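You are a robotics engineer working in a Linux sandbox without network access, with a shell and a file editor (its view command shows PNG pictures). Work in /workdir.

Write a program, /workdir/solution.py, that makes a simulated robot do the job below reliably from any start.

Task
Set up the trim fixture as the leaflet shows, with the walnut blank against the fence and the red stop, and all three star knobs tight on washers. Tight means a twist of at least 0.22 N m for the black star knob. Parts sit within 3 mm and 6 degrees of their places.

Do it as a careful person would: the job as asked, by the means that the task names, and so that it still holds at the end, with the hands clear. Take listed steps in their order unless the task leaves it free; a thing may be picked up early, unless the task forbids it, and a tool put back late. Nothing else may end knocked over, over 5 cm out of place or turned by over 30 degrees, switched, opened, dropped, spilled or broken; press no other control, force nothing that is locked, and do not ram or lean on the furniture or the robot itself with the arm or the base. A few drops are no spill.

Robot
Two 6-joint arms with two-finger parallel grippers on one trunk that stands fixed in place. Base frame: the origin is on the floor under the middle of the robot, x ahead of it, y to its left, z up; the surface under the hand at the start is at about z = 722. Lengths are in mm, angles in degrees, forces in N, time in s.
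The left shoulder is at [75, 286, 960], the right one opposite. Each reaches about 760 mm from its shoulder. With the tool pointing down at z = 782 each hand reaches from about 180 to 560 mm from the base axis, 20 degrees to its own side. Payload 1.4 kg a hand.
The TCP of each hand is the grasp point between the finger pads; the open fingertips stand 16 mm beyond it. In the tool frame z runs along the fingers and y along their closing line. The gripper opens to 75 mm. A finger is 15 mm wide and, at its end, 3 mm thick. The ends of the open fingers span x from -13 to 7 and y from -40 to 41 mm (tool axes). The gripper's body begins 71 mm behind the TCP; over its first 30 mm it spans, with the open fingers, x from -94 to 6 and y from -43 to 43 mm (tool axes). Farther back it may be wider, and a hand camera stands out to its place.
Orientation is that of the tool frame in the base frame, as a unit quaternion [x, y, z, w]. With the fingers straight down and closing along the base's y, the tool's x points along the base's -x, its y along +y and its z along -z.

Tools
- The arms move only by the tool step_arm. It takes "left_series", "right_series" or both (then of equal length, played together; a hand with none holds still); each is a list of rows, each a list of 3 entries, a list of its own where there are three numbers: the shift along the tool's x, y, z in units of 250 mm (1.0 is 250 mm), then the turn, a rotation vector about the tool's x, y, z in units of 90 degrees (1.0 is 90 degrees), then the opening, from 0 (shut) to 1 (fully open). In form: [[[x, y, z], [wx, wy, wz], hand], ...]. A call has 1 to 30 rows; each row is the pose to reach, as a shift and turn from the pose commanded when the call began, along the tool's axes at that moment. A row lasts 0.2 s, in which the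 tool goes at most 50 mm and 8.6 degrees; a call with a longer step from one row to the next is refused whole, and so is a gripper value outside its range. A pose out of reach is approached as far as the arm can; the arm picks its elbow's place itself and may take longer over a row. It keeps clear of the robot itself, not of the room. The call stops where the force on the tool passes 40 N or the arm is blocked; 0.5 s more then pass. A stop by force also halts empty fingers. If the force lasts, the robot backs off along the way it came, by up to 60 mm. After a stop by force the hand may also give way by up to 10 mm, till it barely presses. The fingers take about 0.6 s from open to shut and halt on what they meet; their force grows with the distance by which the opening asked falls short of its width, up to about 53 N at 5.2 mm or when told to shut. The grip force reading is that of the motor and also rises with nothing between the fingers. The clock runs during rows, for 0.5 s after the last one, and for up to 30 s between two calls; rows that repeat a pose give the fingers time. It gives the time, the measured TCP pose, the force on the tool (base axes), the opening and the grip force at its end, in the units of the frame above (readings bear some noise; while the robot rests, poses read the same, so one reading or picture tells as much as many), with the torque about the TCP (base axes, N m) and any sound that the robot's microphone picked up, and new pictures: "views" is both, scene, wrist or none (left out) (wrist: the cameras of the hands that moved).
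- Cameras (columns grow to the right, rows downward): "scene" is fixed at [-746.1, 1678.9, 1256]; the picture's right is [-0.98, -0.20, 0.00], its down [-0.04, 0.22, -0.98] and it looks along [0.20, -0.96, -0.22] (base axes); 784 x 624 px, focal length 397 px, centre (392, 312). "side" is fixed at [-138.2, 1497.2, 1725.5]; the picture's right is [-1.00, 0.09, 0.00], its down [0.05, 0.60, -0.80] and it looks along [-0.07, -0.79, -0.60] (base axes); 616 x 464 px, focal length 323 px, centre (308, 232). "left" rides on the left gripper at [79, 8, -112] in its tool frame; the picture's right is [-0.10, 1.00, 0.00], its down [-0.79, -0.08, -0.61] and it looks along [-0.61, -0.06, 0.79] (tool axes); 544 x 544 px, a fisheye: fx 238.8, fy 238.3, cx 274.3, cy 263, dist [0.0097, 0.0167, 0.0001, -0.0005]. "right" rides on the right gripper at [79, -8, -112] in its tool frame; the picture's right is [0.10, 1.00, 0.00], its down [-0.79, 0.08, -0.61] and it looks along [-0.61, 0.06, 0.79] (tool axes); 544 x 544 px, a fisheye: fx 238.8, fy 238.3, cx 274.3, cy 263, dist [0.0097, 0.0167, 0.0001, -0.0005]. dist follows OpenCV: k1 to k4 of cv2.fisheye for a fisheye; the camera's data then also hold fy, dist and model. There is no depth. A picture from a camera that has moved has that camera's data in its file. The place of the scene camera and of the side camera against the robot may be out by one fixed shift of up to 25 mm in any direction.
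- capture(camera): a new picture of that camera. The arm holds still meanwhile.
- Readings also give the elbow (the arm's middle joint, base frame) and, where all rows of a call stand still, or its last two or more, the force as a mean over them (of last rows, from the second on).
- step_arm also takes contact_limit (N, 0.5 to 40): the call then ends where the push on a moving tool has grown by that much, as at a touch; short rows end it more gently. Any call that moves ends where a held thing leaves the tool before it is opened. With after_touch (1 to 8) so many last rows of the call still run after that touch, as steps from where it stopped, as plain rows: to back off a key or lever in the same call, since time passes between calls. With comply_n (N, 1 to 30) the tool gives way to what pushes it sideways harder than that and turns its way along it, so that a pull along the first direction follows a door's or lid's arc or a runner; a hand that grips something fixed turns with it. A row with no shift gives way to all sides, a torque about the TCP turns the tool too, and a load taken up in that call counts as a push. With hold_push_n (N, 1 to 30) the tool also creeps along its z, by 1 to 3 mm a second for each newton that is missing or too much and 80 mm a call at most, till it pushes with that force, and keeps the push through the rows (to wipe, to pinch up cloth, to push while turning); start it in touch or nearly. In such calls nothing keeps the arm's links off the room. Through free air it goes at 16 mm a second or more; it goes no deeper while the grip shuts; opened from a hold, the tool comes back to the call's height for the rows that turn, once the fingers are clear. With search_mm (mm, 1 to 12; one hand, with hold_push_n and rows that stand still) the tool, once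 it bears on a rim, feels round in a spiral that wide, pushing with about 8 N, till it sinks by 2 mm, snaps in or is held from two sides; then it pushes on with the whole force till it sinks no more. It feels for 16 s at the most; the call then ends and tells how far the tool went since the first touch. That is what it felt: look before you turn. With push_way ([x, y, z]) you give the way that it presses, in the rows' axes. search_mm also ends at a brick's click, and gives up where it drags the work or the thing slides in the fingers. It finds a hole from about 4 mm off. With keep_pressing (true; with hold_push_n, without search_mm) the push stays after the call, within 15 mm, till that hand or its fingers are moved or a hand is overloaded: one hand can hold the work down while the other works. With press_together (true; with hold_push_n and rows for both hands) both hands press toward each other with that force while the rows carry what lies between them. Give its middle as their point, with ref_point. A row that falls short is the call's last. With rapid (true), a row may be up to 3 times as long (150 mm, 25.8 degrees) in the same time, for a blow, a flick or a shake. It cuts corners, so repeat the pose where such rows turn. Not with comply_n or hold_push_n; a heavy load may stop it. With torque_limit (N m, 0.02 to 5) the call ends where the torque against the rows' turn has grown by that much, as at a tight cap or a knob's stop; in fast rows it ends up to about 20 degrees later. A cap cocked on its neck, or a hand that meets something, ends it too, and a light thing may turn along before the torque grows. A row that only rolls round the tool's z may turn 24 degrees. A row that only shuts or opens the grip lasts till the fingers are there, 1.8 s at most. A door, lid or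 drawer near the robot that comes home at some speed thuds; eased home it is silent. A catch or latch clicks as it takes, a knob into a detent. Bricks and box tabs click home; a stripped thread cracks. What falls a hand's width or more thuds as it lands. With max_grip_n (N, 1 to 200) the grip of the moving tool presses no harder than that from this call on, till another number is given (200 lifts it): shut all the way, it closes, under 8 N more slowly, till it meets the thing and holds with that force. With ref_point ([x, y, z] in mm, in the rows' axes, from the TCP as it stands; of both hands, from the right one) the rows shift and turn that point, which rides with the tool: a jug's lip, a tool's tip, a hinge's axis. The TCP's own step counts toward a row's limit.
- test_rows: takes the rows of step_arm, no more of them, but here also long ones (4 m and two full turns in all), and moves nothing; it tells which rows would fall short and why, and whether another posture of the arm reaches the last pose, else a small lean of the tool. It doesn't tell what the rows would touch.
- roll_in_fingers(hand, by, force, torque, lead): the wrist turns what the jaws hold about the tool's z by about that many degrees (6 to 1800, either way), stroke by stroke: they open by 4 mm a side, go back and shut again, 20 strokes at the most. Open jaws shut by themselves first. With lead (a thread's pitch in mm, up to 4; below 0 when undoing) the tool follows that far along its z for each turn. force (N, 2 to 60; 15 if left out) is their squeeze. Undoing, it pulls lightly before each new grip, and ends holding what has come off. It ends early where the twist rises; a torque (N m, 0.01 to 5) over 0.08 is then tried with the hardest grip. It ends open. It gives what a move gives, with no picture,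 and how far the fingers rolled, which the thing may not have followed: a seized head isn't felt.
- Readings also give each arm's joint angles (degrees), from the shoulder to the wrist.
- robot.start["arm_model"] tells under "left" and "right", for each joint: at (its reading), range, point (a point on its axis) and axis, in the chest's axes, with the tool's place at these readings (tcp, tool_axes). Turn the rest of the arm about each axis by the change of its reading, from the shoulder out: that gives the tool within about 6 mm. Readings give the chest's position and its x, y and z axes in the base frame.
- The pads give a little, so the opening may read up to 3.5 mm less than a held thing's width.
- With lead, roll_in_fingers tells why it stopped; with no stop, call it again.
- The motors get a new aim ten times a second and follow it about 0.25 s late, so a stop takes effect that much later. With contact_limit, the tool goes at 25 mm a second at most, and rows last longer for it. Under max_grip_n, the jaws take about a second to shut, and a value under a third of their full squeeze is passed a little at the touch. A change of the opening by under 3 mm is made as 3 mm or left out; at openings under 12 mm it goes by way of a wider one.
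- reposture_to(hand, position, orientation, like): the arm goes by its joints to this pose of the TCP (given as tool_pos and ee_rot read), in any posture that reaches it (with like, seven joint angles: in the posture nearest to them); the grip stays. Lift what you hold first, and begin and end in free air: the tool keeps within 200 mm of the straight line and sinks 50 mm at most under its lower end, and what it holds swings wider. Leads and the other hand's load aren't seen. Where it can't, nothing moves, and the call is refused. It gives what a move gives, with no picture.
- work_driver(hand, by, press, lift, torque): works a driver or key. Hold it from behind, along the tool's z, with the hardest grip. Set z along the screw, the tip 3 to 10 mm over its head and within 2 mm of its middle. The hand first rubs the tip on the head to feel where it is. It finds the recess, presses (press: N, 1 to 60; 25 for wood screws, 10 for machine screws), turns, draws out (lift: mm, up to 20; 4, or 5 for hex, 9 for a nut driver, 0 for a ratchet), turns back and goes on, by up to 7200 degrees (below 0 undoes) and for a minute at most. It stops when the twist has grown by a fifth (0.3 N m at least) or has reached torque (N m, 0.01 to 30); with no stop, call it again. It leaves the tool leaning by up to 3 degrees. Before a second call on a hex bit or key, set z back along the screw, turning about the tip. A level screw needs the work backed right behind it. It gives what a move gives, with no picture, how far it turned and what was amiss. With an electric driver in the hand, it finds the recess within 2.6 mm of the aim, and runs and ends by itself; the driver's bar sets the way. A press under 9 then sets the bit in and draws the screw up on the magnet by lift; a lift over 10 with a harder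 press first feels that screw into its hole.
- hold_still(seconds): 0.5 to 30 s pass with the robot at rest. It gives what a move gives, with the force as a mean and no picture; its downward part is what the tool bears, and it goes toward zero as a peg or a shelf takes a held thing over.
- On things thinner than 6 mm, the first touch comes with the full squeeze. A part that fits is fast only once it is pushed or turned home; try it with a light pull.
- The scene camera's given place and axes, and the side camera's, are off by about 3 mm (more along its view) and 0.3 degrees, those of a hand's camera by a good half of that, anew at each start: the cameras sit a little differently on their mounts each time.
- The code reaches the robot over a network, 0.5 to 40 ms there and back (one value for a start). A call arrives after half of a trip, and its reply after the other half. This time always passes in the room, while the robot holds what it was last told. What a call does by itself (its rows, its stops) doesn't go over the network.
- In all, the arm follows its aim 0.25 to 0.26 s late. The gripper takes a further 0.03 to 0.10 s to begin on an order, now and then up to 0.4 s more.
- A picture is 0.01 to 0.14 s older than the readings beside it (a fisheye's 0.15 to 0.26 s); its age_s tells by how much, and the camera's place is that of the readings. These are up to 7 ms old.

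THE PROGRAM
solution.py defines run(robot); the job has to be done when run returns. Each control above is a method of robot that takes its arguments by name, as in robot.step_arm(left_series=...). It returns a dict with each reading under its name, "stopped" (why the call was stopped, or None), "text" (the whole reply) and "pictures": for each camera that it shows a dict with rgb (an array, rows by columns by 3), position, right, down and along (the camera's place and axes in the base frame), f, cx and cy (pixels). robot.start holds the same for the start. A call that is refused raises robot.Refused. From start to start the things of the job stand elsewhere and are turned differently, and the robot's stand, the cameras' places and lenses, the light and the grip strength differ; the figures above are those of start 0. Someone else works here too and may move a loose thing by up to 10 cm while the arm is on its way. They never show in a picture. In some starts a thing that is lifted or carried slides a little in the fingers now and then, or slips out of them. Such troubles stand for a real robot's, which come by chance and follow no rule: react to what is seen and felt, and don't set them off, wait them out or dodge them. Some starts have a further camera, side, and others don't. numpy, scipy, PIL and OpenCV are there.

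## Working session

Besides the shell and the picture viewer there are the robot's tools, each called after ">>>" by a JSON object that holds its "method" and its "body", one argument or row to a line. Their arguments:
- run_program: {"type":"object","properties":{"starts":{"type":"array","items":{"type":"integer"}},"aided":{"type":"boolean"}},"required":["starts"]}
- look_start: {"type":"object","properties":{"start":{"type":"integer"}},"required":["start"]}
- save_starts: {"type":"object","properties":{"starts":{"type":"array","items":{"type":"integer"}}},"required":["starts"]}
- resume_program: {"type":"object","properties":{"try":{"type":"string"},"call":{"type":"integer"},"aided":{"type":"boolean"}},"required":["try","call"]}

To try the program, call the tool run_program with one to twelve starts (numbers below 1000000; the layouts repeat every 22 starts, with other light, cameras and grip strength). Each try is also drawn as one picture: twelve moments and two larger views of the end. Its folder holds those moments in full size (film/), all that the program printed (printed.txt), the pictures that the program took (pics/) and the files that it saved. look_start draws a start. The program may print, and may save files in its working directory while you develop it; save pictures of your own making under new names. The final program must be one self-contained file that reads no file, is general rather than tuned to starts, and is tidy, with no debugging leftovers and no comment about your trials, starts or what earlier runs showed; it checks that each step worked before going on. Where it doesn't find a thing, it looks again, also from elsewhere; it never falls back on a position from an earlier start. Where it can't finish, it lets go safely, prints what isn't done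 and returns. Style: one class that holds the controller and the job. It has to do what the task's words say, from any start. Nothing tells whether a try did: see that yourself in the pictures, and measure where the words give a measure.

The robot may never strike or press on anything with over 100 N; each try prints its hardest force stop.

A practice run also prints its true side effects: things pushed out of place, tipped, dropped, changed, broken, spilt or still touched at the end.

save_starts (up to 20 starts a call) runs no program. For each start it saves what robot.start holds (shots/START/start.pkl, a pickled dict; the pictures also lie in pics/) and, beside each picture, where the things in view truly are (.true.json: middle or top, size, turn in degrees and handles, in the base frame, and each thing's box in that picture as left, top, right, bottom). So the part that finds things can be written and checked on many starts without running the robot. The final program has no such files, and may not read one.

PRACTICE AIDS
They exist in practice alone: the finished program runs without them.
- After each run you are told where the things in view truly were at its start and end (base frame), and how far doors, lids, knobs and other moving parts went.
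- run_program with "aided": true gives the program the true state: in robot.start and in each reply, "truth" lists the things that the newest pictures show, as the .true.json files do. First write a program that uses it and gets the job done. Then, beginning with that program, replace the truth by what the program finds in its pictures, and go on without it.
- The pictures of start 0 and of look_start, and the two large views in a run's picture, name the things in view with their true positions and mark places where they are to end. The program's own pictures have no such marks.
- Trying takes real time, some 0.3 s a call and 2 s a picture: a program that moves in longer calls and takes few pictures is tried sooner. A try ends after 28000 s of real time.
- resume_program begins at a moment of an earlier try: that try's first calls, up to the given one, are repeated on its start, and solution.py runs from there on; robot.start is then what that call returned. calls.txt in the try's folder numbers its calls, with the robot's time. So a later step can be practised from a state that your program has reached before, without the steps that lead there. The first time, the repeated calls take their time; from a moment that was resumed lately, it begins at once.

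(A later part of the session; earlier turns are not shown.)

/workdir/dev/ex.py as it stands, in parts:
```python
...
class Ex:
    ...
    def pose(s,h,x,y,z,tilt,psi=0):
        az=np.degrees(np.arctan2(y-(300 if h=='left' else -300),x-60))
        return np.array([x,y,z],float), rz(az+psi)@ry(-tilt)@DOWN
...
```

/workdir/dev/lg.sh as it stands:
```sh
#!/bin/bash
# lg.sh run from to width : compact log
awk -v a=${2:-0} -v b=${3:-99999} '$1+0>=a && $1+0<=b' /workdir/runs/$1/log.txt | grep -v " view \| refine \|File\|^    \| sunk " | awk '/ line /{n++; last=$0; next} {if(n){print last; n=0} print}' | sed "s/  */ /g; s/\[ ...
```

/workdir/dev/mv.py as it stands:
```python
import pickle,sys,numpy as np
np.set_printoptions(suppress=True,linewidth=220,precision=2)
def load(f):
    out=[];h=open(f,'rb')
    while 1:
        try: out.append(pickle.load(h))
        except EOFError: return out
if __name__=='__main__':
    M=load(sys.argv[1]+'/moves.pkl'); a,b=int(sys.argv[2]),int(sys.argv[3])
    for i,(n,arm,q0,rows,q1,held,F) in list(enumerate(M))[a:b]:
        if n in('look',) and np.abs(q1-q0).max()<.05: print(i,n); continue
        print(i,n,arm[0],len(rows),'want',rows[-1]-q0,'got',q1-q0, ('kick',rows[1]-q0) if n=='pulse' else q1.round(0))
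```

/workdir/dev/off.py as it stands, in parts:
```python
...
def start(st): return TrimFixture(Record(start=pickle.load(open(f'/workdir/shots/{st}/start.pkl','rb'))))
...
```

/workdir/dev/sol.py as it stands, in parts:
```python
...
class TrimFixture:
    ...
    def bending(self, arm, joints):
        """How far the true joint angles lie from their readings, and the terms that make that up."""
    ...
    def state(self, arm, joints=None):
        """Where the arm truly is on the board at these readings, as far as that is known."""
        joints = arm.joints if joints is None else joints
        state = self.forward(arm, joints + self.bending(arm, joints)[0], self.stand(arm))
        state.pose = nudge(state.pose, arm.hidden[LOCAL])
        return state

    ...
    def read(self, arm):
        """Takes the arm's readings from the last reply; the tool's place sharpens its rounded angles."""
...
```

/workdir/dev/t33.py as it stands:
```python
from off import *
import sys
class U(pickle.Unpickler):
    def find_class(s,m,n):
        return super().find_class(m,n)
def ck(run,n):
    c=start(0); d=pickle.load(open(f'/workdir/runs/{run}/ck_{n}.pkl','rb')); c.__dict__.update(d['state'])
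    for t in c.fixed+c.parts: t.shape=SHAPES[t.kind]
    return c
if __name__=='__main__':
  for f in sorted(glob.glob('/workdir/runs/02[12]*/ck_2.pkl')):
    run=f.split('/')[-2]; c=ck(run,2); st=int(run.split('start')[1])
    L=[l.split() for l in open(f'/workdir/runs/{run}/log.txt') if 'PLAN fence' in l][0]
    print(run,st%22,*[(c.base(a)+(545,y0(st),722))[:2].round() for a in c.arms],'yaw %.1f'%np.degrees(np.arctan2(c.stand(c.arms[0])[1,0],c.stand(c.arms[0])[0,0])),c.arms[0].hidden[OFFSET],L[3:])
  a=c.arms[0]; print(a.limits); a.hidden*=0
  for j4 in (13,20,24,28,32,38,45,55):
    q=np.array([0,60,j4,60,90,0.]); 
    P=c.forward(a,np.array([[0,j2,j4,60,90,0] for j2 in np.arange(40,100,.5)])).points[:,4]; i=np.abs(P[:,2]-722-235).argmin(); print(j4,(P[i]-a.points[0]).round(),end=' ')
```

```bash
cd /workdir && for r in 247 251 242 250; do echo == $r; grep -a " stroke \| screw \|MISHAP\|CKPT\| knob 0" runs/022_start$r/log.txt | awk '/screw/{s=1} s' | sed 's/  */ /g' | awk '{a[NR]=$0} END{for(i=1;i<=NR;i++) if(a[i]~/screw|MISHAP|CKPT/ || a[i+1]~/MISHAP|CKPT/|| a[i+2]~/MISHAP|CKPT/|| a[i+3]~/MISHAP|CKPT/ || a[i+4]~/MISHAP|CKPT/|| i>NR-4) print a[i]}' | cut -c1-120; done
```

```text
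== 247
504 screw left 120 0.25 30.0 5.0
637 stroke 0.9 -120.0 59.74 35.1 0.45 [-0.9 -0.7 -0.5]
639 knob 0.31 [-0.2 -0.1 0. 0.1 -0.1 7.4]
643 stroke 7.43 -5.31 59.34 35.7 0.53 [-0.2 -0.6 -0.3]
646 SEAT knob 0.48 [ 0.2 -0.2 0. 0.2 0.3 9.1]
646 == CKPT 10 t=1320 real=2005 cpu=97
681 screw left 120 0.66 30.0 20.0
795 stroke 0.76 -120.0 60.43 34.6 -0.01 [ 0.6 0.4 -0.7]
797 knob 0.34 [ 0.1 0. -0.3 -0.1 -0. 0.6]
810 stroke 0.65 -120.0 59.73 34.9 0.44 [-0.4 -1.7 -0.3]
812 knob 0.29 [ 0. 0. 0.4 -0. -0. 5.6]
825 MISHAP the left arm was stopped: stopped in row 4 (left hand): the held thing left the tool; the commanded pose is n
826 screw left 120 0.63 30.0 20.0
828 knob 0.26 [ 0.2 -0.3 0.5 0. -0. -9.9]
832 stroke -4.28 -17.14 60.17 36.5 0.52 [-2.7 2. -0.5]
835 SEAT knob 0.3 [ 0.2 -0.2 0.4 0. -0.3 12.2]
835 == CKPT 11 t=1766 real=2603 cpu=111
864 screw right 120 0.41 90.0 10.0
1085 stroke 0.11 -120.0 60.56 34.9 0.46 [ 1.7 -0.7 0.7]
1087 knob 0.35 [ 0.1 0.1 -0. 0. 0. 4.8]
1095 stroke 4.82 -7.66 60.12 35.5 0.57 [2.8 1.3 1. ]
1098 SEAT knob 0.53 [-0.4 0.1 -0.8 -0.9 -0.3 7.7]
== 251
450 screw left 120 0.21 60.0 0.0
557 stroke 1.22 -120.0 60.25 34.6 0.15 [ 1.1 -1.1 1. ]
559 knob 0.32 [ 0.3 -0. 0.1 0. 0.1 2.5]
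563 stroke 2.5 -22.0 59.88 35.0 0.53 [-2. -2. -1.2]
566 SEAT knob 0.45 [ 0.2 -0.2 -0.1 0.1 0.2 7.2]
566 == CKPT 10 t=1159 real=1772 cpu=82
618 screw left 120 0.18 45.0 0.0
729 stroke 0.96 -120.0 60.0 34.6 0.02 [0.9 0.4 0.8]
731 knob 0.34 [-0.1 -0.2 0.8 0.1 0. 0.4]
746 stroke 0.42 -120.0 60.39 34.6 0.4 [-0.4 -0.2 0.3]
748 knob 0.36 [-0.1 -0.2 0.1 0.1 0. 6. ]
760 MISHAP the left arm was stopped: stopped in row 7 (left hand): the held thing left the tool; the commanded pose is n
761 screw left 120 0.18 45.0 0.0
763 knob 0.4 [ 0.2 -0.1 -0.4 -0. 0. -10.1]
773 MISHAP the left arm was stopped: stopped in row 8 (left hand): the held thing left the tool; the commanded pose is n
774 screw left 120 0.18 45.0 0.0
776 knob 0.38 [ 0.2 -0. 0.1 -0. 0. -3.5]
788 MISHAP the left arm was stopped: stopped in row 6 (left hand): the held thing left the tool; the commanded pose is n
789 screw left 120 0.18 45.0 0.0
791 knob 0.4 [ 0.2 -0.1 0. -0. 0. -1.3]
795 stroke -9.0 -21.34 59.79 35.9 0.57 [-1.5 0. 0.4]
798 SEAT knob 0.44 [ 0.2 -0.1 -0.3 0.1 0.6 12. ]
798 == CKPT 11 t=1681 real=2519 cpu=96
823 screw left 120 0.44 30.0 15.0
935 stroke 0.99 -120.0 59.47 34.6 0.01 [-0.1 -0.1 -0.3]
937 knob 0.42 [ 0. 0. 0.2 -0. 0. -0.3]
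948 stroke -0.29 -108.03 59.29 34.8 0.58 [-1.8 -0.1 0.7]
951 SEAT knob 0.46 [ 0.2 0.1 -0.8 0.4 0.1 5.9]
== 242
426 screw left 120 0.22 45.0 0.0
560 stroke 0.55 -120.0 59.16 34.8 0.45 [ 2.4 -1. 0.1]
562 knob 0.29 [-0.1 -0.1 0.6 0.1 0. 5.1]
567 stroke 5.07 -19.94 59.35 37.0 0.58 [-0.7 -0.9 -0.5]
570 SEAT knob 0.46 [ 0.2 -0. -0.2 0.1 0.3 15.3]
570 == CKPT 10 t=1134 real=1723 cpu=71
622 screw left 120 0.25 45.0 5.0
758 stroke 0.16 -120.0 59.15 34.6 0.07 [-2.8 0.6 0.7]
760 knob 0.39 [-0.2 -0.1 0.5 0.1 0. 1.4]
766 stroke 1.43 -35.0 59.19 36.2 0.52 [ 0.6 -1.4 0.4]
769 SEAT knob 0.46 [ 0.2 -0.2 -0.3 0.1 0.6 10.8]
769 == CKPT 11 t=1597 real=2398 cpu=87
776 hover knob 0.19
798 hover knob 0.14
798 MISHAP the knob is no longer where it was
881 screw left 120 0.74 30.0 20.0
1030 stroke 0.7 -120.0 59.14 34.8 0.38 [-0.6 -1.8 0.3]
1032 knob 0.35 [ 0. 0.1 0. -0.1 0. 4.6]
1039 stroke 4.58 -7.87 58.75 35.1 0.53 [ 0.5 -1.7 0.2]
1042 SEAT knob 0.43 [ 0.1 0. -0.3 0. 0.1 6.5]
== 250
518 screw left 120 0.23 45.0 0.0
674 stroke 0.19 -120.0 59.53 34.8 0.4 [-0.1 -0.3 1.6]
676 knob 0.27 [-0.2 -0.1 0. 0.1 -0. 5.7]
680 stroke 5.68 -6.89 59.15 35.4 0.56 [-1.6 -1.3 0.2]
683 SEAT knob 0.43 [ 0.1 -0.1 -0.1 0.3 0.1 9.1]
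683 == CKPT 10 t=1334 real=2105 cpu=87
732 screw left 120 0.24 45.0 5.0
884 stroke 0.25 -120.0 59.51 34.8 0.4 [ 3.7 -2.5 0.8]
886 knob 0.34 [-0.3 -0.2 0.5 0.1 0. 4. ]
893 stroke 3.95 -20.84 59.63 36.0 0.82 [ 0.5 -1.9 1.1]
896 SEAT knob 0.44 [ 0.2 -0.4 -0.3 -0. 0.6 12.5]
896 == CKPT 11 t=1819 real=2757 cpu=106
923 screw left 120 0.78 30.0 25.0
1051 stroke 0.0 -120.0 59.58 34.8 0.4 [ 0.7 -1.3 0.4]
1053 knob 0.29 [-0.2 0. 0.1 0. 0. 4.1]
1057 stroke 4.14 -8.28 59.24 35.4 0.58 [ 2.5 -2.2 0.1]
1060 SEAT knob 0.4 [ 0.1 0. -0.4 0.1 -0. 7.4]
```

```bash
cd /workdir && for r in runs/022_start*; do echo == $r; grep -a " pushed \|SEAT stop\|SEAT blank\|SEAT feather" -A1 $r/log.txt | grep -a "pushed\|SEAT\|seat-truth" | sed "s/  */ /g; s/\[ /[/g; s/np.float64//g; s/'TRUE', //; s/\.0,/,/g; s/\.0\]/]/g; s/, {})/)/" | awk '/seat-truth/{sub(/.*\(\[/,"T["); print p, $0; next} /SEAT/{p=$0; next} {print}' | cut -c1-150| tail -7; done; ls runs/022_start247; cat dev/se.py
```

```text
== runs/022_start242
202 SEAT stop 0.69 [0.6 0.5 0.5 -0.2 -0.3 -0. ] T[-37, -112, 37], -90, 0)
229 pushed [-21.4 134.7 40.3] 134.5 [-18.1 131.1 38.5] 129.8
237 pushed [-21.4 133.6 39.7] 133.39 [-18. 129.6 38.5] 129.8
246 SEAT blank 0.74 [-0.2 -0.6 0.6 -0.5 0. 0.1] T[-8, 19, 39], 90, 0)
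278 SEAT featherboard 0.59 [-0.3 0.8 -0.4 -0. -0.7 0.1] T[-45, 35, 37], -90, 0)
== runs/022_start243
198 SEAT stop 0.74 [-0.3 -0.2 0.5 -0.2 -0.5 -0.3] T[-38, -112, 37], -90, 0)
230 pushed [-20.5 134.3 37.7] 134.17 [-15.7 130.3 38.3] 129.47
235 pushed [-21.4 133.6 37.1] 133.5 [-15.2 129.8 38.2] 129.47
244 SEAT blank 0.61 [-0.6 0.4 0.2 -0.2 -0.1 0. ] T[-9, 20, 39], -90, 0)
281 SEAT featherboard 0.59 [-0.4 0.5 -0.6 -0. -0.8 0.3] T[-45, 35, 37], -90, 0)
== runs/022_start244
244 SEAT stop 0.76 [0.4 0.3 0.9 -0.3 -0.3 -0.1] T[-37, -112, 37], -90, 0)
276 pushed [-19.7 134.6 39.4] 134.5 [-17.5 131.4 38.3] 129.8
283 pushed [-20.9 133. 39.1] 133.02 [-17. 129.8 38.3] 129.8
293 SEAT blank 0.65 [-0.8 0.4 0.4 -0.6 0. 0.2] T[-9, 20, 39], -90, 0)
336 SEAT featherboard 0.62 [-0.1 1. -0.4 0.1 -0.6 0.4] T[-45, 36, 37], -90, 0)
== runs/022_start245
241 SEAT stop 0.8 [-0.1 -0.5 0.5 -0.1 -0.4 -0.4] T[-38, -113, 37], -90, 0)
276 pushed [-23.1 134.1 37.4] 133.84 [-16.9 130.3 38.3] 129.14
281 pushed [-22.8 133. 37.4] 132.91 [-16.6 129.6 38.2] 129.14
290 pushed [-24.3 132.6 36.7] 132.38 [-16.3 129. 38. ] 129.14
298 SEAT blank 0.62 [0.2 -0.6 0.5 -0.7 0.1 0.1] T[-8, 19, 39], -90, 0)
348 SEAT featherboard 0.55 [0.4 -0.2 -0.8 0.3 -0.3 0.3] T[-44, 34, 37], -90, 0)
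== runs/022_start247
273 SEAT stop 0.79 [-0. 0. 0.3 -0.2 -0.8 -0. ] T[-38, -112, 37], -90, 0)
305 pushed [-27. 133.7 37.1] 134.5 [-20.7 131.9 38.3] 129.8
312 pushed [-29.4 131. 36.6] 131.7 [-21.3 127.8 38.4] 129.8
322 SEAT blank 0.67 [-0.5 -1.6 0.8 -0.5 0. 0.4] T[-8, 18, 39], -90, 0)
361 SEAT featherboard 0.46 [0.5 0.4 -0.2 -1.5 -0.5 0.4] T[-44, 36, 37], -90, 0)
== runs/022_start250
206 SEAT stop 0.72 [0.4 0.5 0.5 -0.2 -0.4 0.1] T[-38, -112, 37], -90, 0)
244 pushed [-23.5 134.7 39.1] 134.5 [-19.5 131.1 38.4] 129.8
249 pushed [-23.3 133.6 38.7] 133.44 [-19.4 130.6 38.4] 129.8
258 pushed [-25.6 132.4 37.8] 132.76 [-19.6 128.6 38.4] 129.8
267 SEAT blank 0.75 [0.9 -1.7 0.2 -0.2 0. -0. ] T[-8, 18, 39], 90, 0)
340 SEAT featherboard 0.5 [0.3 -0.3 -0.8 -0.3 0. 0. ] T[-44, 34, 37], -90, 0)
== runs/022_start251
205 SEAT stop 0.78 [-0. 0.7 0.2 -0.5 -0.6 0. ] T[-38, -111, 37], -90, 0)
236 pushed [-21.1 134.7 38.5] 134.5 [-17.1 131.2 38.5] 129.8
245 pushed [-20.9 133.5 38.3] 133.33 [-17.3 130. 38.5] 129.8
254 SEAT blank 0.7 [-0.1 -0.3 0. -0.4 0. 0.1] T[-8, 20, 39], -90, 0)
311 SEAT featherboard 0.54 [0.8 -0.4 -0.7 0.1 -0.4 -0. ] T[-44, 34, 37], -90, 0)
== runs/022_start253
203 SEAT stop 0.6 [0.3 0.2 0.3 -0.3 -0.5 0.1] T[-38, -112, 37], -90, 0)
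234 pushed [-23.8 134.7 37. ] 134.5 [-19.9 131.6 38.5] 129.8
240 pushed [-25.2 133.1 35.5] 132.9 [-20.2 129.9 38.7] 129.8
250 SEAT blank 0.67 [-0.2 0.3 0. 0. -0. -0. ] T[-9, 20, 39], 90, 0)
277 SEAT featherboard 0.55 [0.1 -0.2 -0.8 0.1 -0.4 -0.1] T[-45, 34, 37], -90, 0)
== runs/022_start254
193 SEAT stop 0.6 [0.2 -0.3 0.3 -0.2 -0.5 -0.2] T[-38, -113, 37], -90, 0)
223 pushed [-18. 134.1 40.4] 134.1 [-20. 128.7 38.4] 129.4
231 SEAT blank 0.61 [-0.5 0.3 0.9 -1.1 -0.1 0.2] T[-9, 20, 39], 90, 0)
256 SEAT featherboard 0.58 [-0.2 -0. -1. 0. -0.1 0. ] T[-45, 35, 37], -90, 0)
== runs/022_start256
1322 SEAT stop 0.67 [0.2 -0.4 0.8 -0.2 -0.5 0.1] T[-38, -113, 37], -90, 0)
1358 pushed [-23.2 134.5 38.4] 134.17 [-21.5 129.9 38.3] 129.47
1364 pushed [-22.9 133.7 39. ] 133.86 [-21.4 129.8 38.3] 129.47
1373 SEAT blank 0.62 [1.8 0.2 -0.1 0. 0.1 -0. ] T[-9, 19, 39], -90, 0)
1409 SEAT featherboard 0.59 [0.3 1.6 -0.1 -0.2 -0.4 -0.1] T[-45, 35, 37], -90, 0)
== runs/022_start259
== runs/022_start260
200 SEAT stop 0.65 [0.2 0.2 0.4 -0.5 -0.7 -0. ] T[-38, -112, 37], -90, 0)
232 pushed [-26. 134.3 37.1] 134.5 [-21. 129.9 38.4] 129.8
240 SEAT blank 0.56 [-0.6 0.4 0.2 -0.2 -0.1 0.1] T[-9, 20, 39], -90, 0)
262 SEAT featherboard 0.57 [-0.1 0.3 -1.3 -0.1 -0.1 0.2] T[-45, 36, 37], -90, 0)
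calls.txt
ck_0.pkl
ck_1.pkl
ck_10.pkl
ck_11.pkl
ck_2.pkl
ck_3.pkl
ck_4.pkl
ck_5.pkl
ck_6.pkl
ck_7.pkl
ck_8.pkl
ck_9.pkl
film
film.png
log.txt
moves.pkl
pics
printed.txt
solution.py
views.pkl
import sys,collections,re,numpy as np
np.set_printoptions(suppress=True,precision=2,linewidth=200)
A=collections.defaultdict(list)
for r in sys.argv[1:]:
    for l in open(r+'/log.txt'):
        w=l.split()
        if len(w)>2 and w[1] in('SEAT','SEATED'):
            v=np.array(l[l.index('[')+1:l.index(']')].split(),float)
            if np.abs(v[:3]).max()<3: A[w[2]].append(v)
for k in A: print(k,len(A[k]),'mean',np.mean(A[k],0),'sd',np.std(A[k],0))
```

```bash
cd /workdir && dev/lg.sh 022_start247 361 400 230; cd dev; python3 - <<'E'
from t33 import *
from mv import load
M=load('/workdir/runs/022_start247/moves.pkl'); c=ck('022_start247',6); a=c.arms[1]
i0=[i for i,m in enumerate(M) if m[5]=='featherboard'][-1]
for i in range(i0+1,i0+22):
    n,arm,q0,rows,q1,held,F=M[i]; T=c.state(c.arms[arm=='right'],q1).pose
    print(i,n,arm[0],len(rows),'end',rows[-1],'lag',q1-rows[-1],'tcp',T[:3,3],'z',T[:3,2].round(2),F)
print([(p.kind,p.pose[:3,3].round()) for p in c.parts if not p.placed])
E
grep -a "view" ../runs/022_start247/log.txt | awk '$1>362 && $1<385'
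```

```text
361 SEAT featherboard 0.46 [0.5 0.4 -0.2 -1.5 -0.5 0.4]
361 seat-truth 1 [-44.6 35.6 36.7] ([-44, 36, 37], -90, 0)
361 == CKPT 6 t=699 real=1005 cpu=65
366 fetch washer [-85.1 -262.3 25. ] [((0.53), [-85, -262.2, 21.3])]
366 PLAN washer right 10.46 2.5 1
368 hover washer 0.36
368 hover-truth [-84.7 -262.1 21.3] ([-85, -262, 21], -90, 0)
373 MISHAP the right arm was stopped: stopped in row 4 (right hand): the force on the tool passed its limit at 40 N (the readings are from after the stop); the commanded pose is now the measured one
378 fetch washer [-30.2 -262.4 25. ] [((0.52), [-29.9, -262.2, 21.3])]
378 PLAN washer right 10.47 2.5 1
380 hover washer 0.38
380 hover-truth [-29.6 -261.9 21.3] ([-30, -262, 21], -90, 0)
384 gripped 21.8 [0.7 0.4 1. 0.4 -0. 0.1]
229 follow l 10 end [ 25.61  57.97  50.26  69.59  79.31 -61.05] lag [ 0.    0.27  0.48  0.32 -0.02 -0.05] tcp [-48.36  53.33 109.24] z [-0.02 -0.17 -0.99] [ 1.7 -1.1 -0.4]
230 follow l 16 end [-23.79  12.72  91.15  77.65  89.14 -20.88] lag [ 0.11 -0.41 -0.12  0.57  0.25  0.38] tcp [-236.41  386.98  258.05] z [ 0.02  0.   -1.  ] [-0.8 -0.6  0.5]
231 follow r 13 end [ 8.16 44.07 75.18 52.98 93.23 28.12] lag [ 0.02  0.01  0.73 -0.46 -0.12  0.07] tcp [ -52.54 -265.81  113.91] z [ 0.16 -0.06 -0.99] [-1.1 -0.4 -0.3]
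232 follow r 11 end [ 14.23  42.48  77.98  51.66  84.1  -25.01] lag [-0.05 -0.    0.91 -0.86  0.11  0.31] tcp [ -65.38 -235.35  113.24] z [ 0.13  0.11 -0.99] [-0.4  1.3 -0.7]
233 follow r 11 end [  9.46  24.   124.64  -2.49  85.52  -3.59] lag [-0.05  0.18 -0.27  0.47  0.08  0.09] tcp [ -89.77 -264.41   79.59] z [ 0.55  0.15 -0.82] [-0.2 -0.4  0.6]
234 follow r 10 end [  9.42  31.94 126.23 -12.07  85.57  -3.7 ] lag [0.11 0.56 0.09 0.18 0.02 0.2 ] tcp [ -92.15 -264.01   31.51] z [ 0.54  0.15 -0.83] [-0.4 -0.1  0.7]
235 pulse r 4 end [  9.53  32.11 126.33 -12.39  85.88  -3.5 ] lag [-0.08 -0.64 -0.01  0.3   0.14 -0.01] tcp [ -87.36 -265.02   38.86] z [ 0.56  0.14 -0.82] [-1.   0.4  0.7]
236 follow r 9 end [  9.38  24.39 124.59  -2.72  85.61  -3.51] lag [-0.04  0.19  0.48 -0.5   0.02 -0.  ] tcp [ -90.97 -265.25   75.6 ] z [ 0.55  0.14 -0.82] [-0.9  0.1 -1.3]
237 follow r 14 end [ 7.06 60.07 45.82 66.27 93.38 28.25] lag [-0.03  0.24 -0.12  0.2  -0.19 -0.25] tcp [   4.23 -267.73  115.22] z [ 0.16 -0.06 -0.99] [2.1 0.6 0.8]
238 follow r 11 end [ 12.49  57.19  51.24  63.71  84.11 -25.52] lag [-0.04  0.26  0.69 -0.61  0.07  0.12] tcp [  -9.83 -236.62  111.78] z [ 0.13  0.11 -0.99] [0.  1.  0.4]
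239 follow r 12 end [  8.16  33.03 109.52   3.64  84.87  -4.6 ] lag [ 0.07  0.39 -0.31  0.46  0.02 -0.1 ] tcp [ -35.35 -263.45   78.  ] z [ 0.55  0.15 -0.83] [ 1.2 -0.3  0.2]
240 follow r 10 end [  8.14  39.65 110.97  -4.43  84.89  -4.7 ] lag [ 0.05  0.36  0.12  0.02 -0.08  0.  ] tcp [ -36.1  -263.72   32.74] z [ 0.55  0.15 -0.83] [1.2 0.7 0.5]
241 pulse r 4 end [  8.19  39.78 111.09  -4.76  85.01  -4.7 ] lag [0.12 0.21 0.02 0.06 0.08 0.  ] tcp [ -35.08 -263.42   33.24] z [ 0.55  0.14 -0.82] [0.8 0.5 1. ]
242 pulse r 4 end [  8.31  39.77 111.11  -4.78  85.34  -4.7 ] lag [-0.01  0.11 -0.01  0.08  0.06 -0.  ] tcp [ -34.5  -264.31   34.06] z [ 0.55  0.14 -0.82] [-0.6  0.3  0.7]
243 follow r 9 end [  8.28  33.21 109.45   3.65  85.4   -4.7 ] lag [-0.02  0.01  0.45 -0.06  0.01  0.  ] tcp [ -37.17 -265.     76.84] z [ 0.55  0.14 -0.83] [-0.1  0.  -0.1]
244 follow r 16 end [43.88 58.84 57.13 29.88 88.16  0.18] lag [ 0.46  0.74 -0.53  0.12  0.23  0.32] tcp [-66.37  78.18  93.6 ] z [ 0.41  0.4  -0.82] [-0.9 -0.7 -0.4]
245 follow r 8 end [43.76 59.61 59.44 26.55 88.19  0.39] lag [ 0.   -0.01 -0.15  0.05 -0.18  0.11] tcp [-63.01  74.57  83.27] z [ 0.41  0.4  -0.82] [-0.6  1.1  1.1]
246 pulse r 4 end [43.8  59.93 59.29 26.19 88.1   0.5 ] lag [ 0.04  0.88 -0.46  0.14 -0.01  0.  ] tcp [-63.39  74.94  74.32] z [ 0.41  0.4  -0.82] [-1.9 -2.8 -0.8]
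247 pulse r 4 end [43.84 60.13 58.83 26.62 88.23  0.5 ] lag [ 0.04  0.65 -0.17 -0.05 -0.13 -0.  ] tcp [-63.58  75.2   75.22] z [ 0.41  0.4  -0.82] [2.6 2.4 0.2]
248 pulse r 4 end [43.88 60.2  58.66 26.79 88.35  0.5 ] lag [-0.01  0.31  0.07  0.04 -0.04 -0.  ] tcp [-63.53  74.28  77.04] z [ 0.41  0.39 -0.82] [1.9 1.9 0.6]
249 pulse r 4 end [43.86 60.17 58.73 26.72 88.31  0.5 ] lag [-0.06  0.22 -0.02 -0.11 -0.01  0.  ] tcp [-62.25  74.76  78.74] z [ 0.41  0.4  -0.82] [ 0.2 -0.8  0.3]
[('knob', array([ -13., -355.,   24.])), ('knob', array([  97., -318.,   24.])), ('knob', array([-180., -192.,   18.])), ('washer', array([ -85., -262.,   21.])), ('washer', array([ -30., -262.,   22.])), ('washer', array([  25., -262.,   22.]))]
364   view 106 r 241/426 [-0.2 -0.  -0.1  0.  -0.   0. ]
366   view 107 r 306/474 [ 0.1  0.1  0.2 -0.   0.  -0.1]
368   view 108 r 271/424 [-0.4  0.5  0.4  0.1  0.  -0.1]
376   view 109 r 207/347 [ 0.1  0.6 -0.1  0.1 -0.  -0. ]
378   view 110 r 273/440 [ 0.4 -0.3  0.1 -0.  -0.   0. ]
380   view 111 r 215/369 [-0.1  0.3  0.1  0.  -0.1 -0. ]
```

```bash
cd /workdir/dev && export OMP_NUM_THREADS=1 OPENBLAS_NUM_THREADS=1 && cat > t36.py <<'E'
from off import *
from mv import load
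np.set_printoptions(precision=2)
c=start(0); R=[]; F=[]
for f in sorted(glob.glob('/workdir/runs/02[12]*/moves.pkl')):
    st=int(f.split('start')[1].split('/')[0])
    for n,arm,q0,rows,q1,held,Fo in load(f):
        a=c.arms[arm=='right']
        if n=='pulse' and len(rows)==4 and q0[2]>40:
            R.append(np.r_[st,arm=='right',c.bending(a,q0)[1],rows[1]-q0,rows[-1]-q0,q1-q0,q0])
        if n=='follow' and q1[2]>40 and not held: F.append(np.r_[c.bending(a,q1)[1],rows[-1]-q0,q1-rows[-1]])
R=np.array(R); F=np.array(F); print(len(R))
for j in (1,2,3):
    L,K,S,G=(np.abs(R[:,2+j]),R[:,8+j],R[:,14+j],R[:,20+j]); u=np.abs(K)>.3
    edges=np.percentile(L[u],[0,3,8,20,40,60,80,100])
    print('joint',j)
    for lo,hi in zip(edges,edges[1:]):
        o=[]
        for sg in(1,-1):
            m=u&(L>=lo)&(L<=hi)&(np.sign(K)==sg)
            if m.sum()>3: o.append('n%d kick %.2f want %.2f gone %.2f+-%.2f k-g %.2f'%(m.sum(),np.abs(K[m]).mean(),np.abs(S[m]).mean(),(G[m]*sg).mean(),G[m].std(),((K-G)[m]*sg).mean()))
        m=(np.abs(F[:,j])>=lo)&(np.abs(F[:,j])<=hi)&(np.abs(F[:,6+j])>2); ov=F[m,12+j]*np.sign(F[m,6+j])
        print(' load %.2f-%.2f'%(lo,hi),*o,'| follow overshoot %.2f+-%.2f'%(ov.mean(),ov.std()))
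E
python3 t36.py
```

```text
4334
joint 1
 load 4.75-5.91 n14 kick 2.73 want 0.75 gone 1.47+-0.41 k-g 1.26 n24 kick 2.55 want 0.66 gone 1.16+-0.52 k-g 1.39 | follow overshoot 0.43+-0.41
 load 5.91-8.44 n21 kick 2.29 want 0.49 gone 0.97+-0.39 k-g 1.32 n41 kick 2.32 want 0.45 gone 0.75+-0.39 k-g 1.57 | follow overshoot 0.33+-0.43
 load 8.44-9.52 n32 kick 2.05 want 0.32 gone 0.52+-0.40 k-g 1.53 n116 kick 2.48 want 0.44 gone 0.45+-0.29 k-g 2.03 | follow overshoot 0.02+-0.47
 load 9.52-9.98 n55 kick 2.87 want 0.39 gone 0.22+-0.29 k-g 2.65 n193 kick 2.53 want 0.45 gone 0.42+-0.26 k-g 2.11 | follow overshoot -0.08+-0.43
 load 9.98-10.33 n94 kick 3.21 want 0.43 gone 0.22+-0.36 k-g 2.99 n154 kick 2.66 want 0.48 gone 0.48+-0.35 k-g 2.18 | follow overshoot -0.05+-0.38
 load 10.33-10.94 n147 kick 2.42 want 0.30 gone 0.29+-0.34 k-g 2.13 n101 kick 2.53 want 0.38 gone 0.26+-0.35 k-g 2.27 | follow overshoot -0.12+-0.37
 load 10.94-12.08 n171 kick 2.19 want 0.34 gone 0.28+-0.29 k-g 1.91 n77 kick 2.32 want 0.33 gone 0.15+-0.27 k-g 2.18 | follow overshoot -0.21+-0.34
joint 2
 load 2.31-4.11 n5 kick 1.70 want 0.68 gone 1.24+-0.37 k-g 0.47 n31 kick 2.21 want 0.63 gone 0.75+-0.66 k-g 1.46 | follow overshoot 0.09+-0.35
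 load 4.11-4.26 n6 kick 1.75 want 0.63 gone 0.59+-0.51 k-g 1.16 n52 kick 1.99 want 0.74 gone 0.75+-0.45 k-g 1.24 | follow overshoot -0.06+-0.33
 load 4.26-4.40 n28 kick 1.58 want 0.51 gone 0.64+-0.42 k-g 0.94 n113 kick 2.17 want 0.69 gone 0.64+-0.43 k-g 1.54 | follow overshoot -0.03+-0.44
 load 4.40-4.66 n32 kick 1.49 want 0.52 gone 0.55+-0.50 k-g 0.93 n203 kick 2.75 want 0.84 gone 0.27+-0.49 k-g 2.48 | follow overshoot -0.06+-0.51
 load 4.66-4.67 n233 kick 2.97 want 0.81 gone 0.10+-0.40 k-g 2.87 | follow overshoot -0.43+-0.84
 load 4.67-4.70 n9 kick 1.49 want 0.50 gone 0.53+-0.51 k-g 0.96 n226 kick 2.87 want 0.74 gone 0.12+-0.35 k-g 2.75 | follow overshoot -0.38+-0.75
 load 4.70-5.42 n54 kick 1.85 want 0.74 gone 0.78+-0.72 k-g 1.07 n181 kick 2.42 want 0.75 gone 0.47+-0.55 k-g 1.96 | follow overshoot -0.11+-0.62
joint 3
 load 0.00-0.13 n58 kick 1.04 want 0.30 gone 0.35+-0.34 k-g 0.70 n47 kick 1.27 want 0.24 gone 0.27+-0.29 k-g 1.00 | follow overshoot 0.10+-0.33
 load 0.13-0.19 n75 kick 1.05 want 0.26 gone 0.36+-0.26 k-g 0.70 n99 kick 1.45 want 0.37 gone 0.40+-0.41 k-g 1.04 | follow overshoot 0.16+-0.31
 load 0.19-0.25 n244 kick 1.40 want 0.39 gone 0.42+-0.36 k-g 0.98 n174 kick 1.48 want 0.33 gone 0.34+-0.41 k-g 1.13 | follow overshoot -0.02+-0.55
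 load 0.25-0.40 n288 kick 1.36 want 0.32 gone 0.37+-0.37 k-g 0.99 n408 kick 1.55 want 0.37 gone 0.35+-0.40 k-g 1.20 | follow overshoot 0.09+-0.41
 load 0.40-0.54 n346 kick 1.70 want 0.38 gone 0.39+-0.42 k-g 1.31 n351 kick 1.85 want 0.54 gone 0.51+-0.45 k-g 1.34 | follow overshoot -0.13+-0.59
 load 0.54-0.81 n276 kick 1.67 want 0.40 gone 0.33+-0.39 k-g 1.34 n420 kick 1.41 want 0.35 gone 0.40+-0.38 k-g 1.01 | follow overshoot -0.04+-0.49
 load 0.81-1.27 n236 kick 1.47 want 0.37 gone 0.37+-0.42 k-g 1.10 n461 kick 1.68 want 0.47 gone 0.41+-0.42 k-g 1.27 | follow overshoot -0.10+-0.37
```

```bash
cd /workdir && python3 - <<'E'
import glob,re,collections,numpy as np
A=collections.defaultdict(list)
num=lambda s:[float(x) for x in re.findall(r'-?\d+\.?\d*',s)]
for f in glob.glob('runs/02[12]*/log.txt'):
    L=open(f).read().split('\n')
    for a,b in zip(L,L[1:]):
        if ' hover ' in a and 'TRUE' in b:
            k,l=a.split()[2:4]; v=num(b.split('truth')[1]); d=np.linalg.norm(np.array(v[:2])-v[3:5])
            A[k,d>4].append((float(l),round(d)))
for k in sorted(A): 
    v=sorted(A[k]); print(k,len(v),v[-8:] if k[1] else [x[0] for x in v[:9]])
E
```

```text
('blank', np.False_) 67 [0.22, 0.26, 0.35, 0.35, 0.37, 0.4, 0.4, 0.41, 0.42]
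('blank', np.True_) 4 [(0.0, 66), (0.45, 4), (0.51, 7), (0.53, 6)]
('featherboard', np.False_) 21 [0.37, 0.42, 0.46, 0.47, 0.47, 0.48, 0.49, 0.5, 0.5]
('featherboard', np.True_) 1 [(0.27, 4)]
('fence', np.False_) 23 [0.39, 0.42, 0.46, 0.47, 0.48, 0.48, 0.49, 0.51, 0.51]
('fence', np.True_) 2 [(0.13, 7), (0.15, 11)]
('knob', np.False_) 70 [0.14, 0.16, 0.19, 0.2, 0.2, 0.22, 0.22, 0.22, 0.24]
('knob', np.True_) 1 [(0.0, 59)]
('pin', np.False_) 37 [0.21, 0.22, 0.24, 0.25, 0.26, 0.26, 0.27, 0.28, 0.28]
('pin', np.True_) 14 [(0.01, 22), (0.02, 10), (0.02, 19), (0.02, 19), (0.03, 18), (0.03, 21), (0.03, 21), (0.15, 8)]
('stop', np.False_) 63 [0.41, 0.45, 0.47, 0.5, 0.5, 0.5, 0.51, 0.51, 0.52]
('stop', np.True_) 9 [(0.0, 79), (0.0, 85), (0.04, 10), (0.05, 8), (0.07, 16), (0.07, 16), (0.12, 7), (0.19, 15)]
('washer', np.False_) 44 [0.25, 0.27, 0.28, 0.31, 0.32, 0.32, 0.32, 0.33, 0.33]
```

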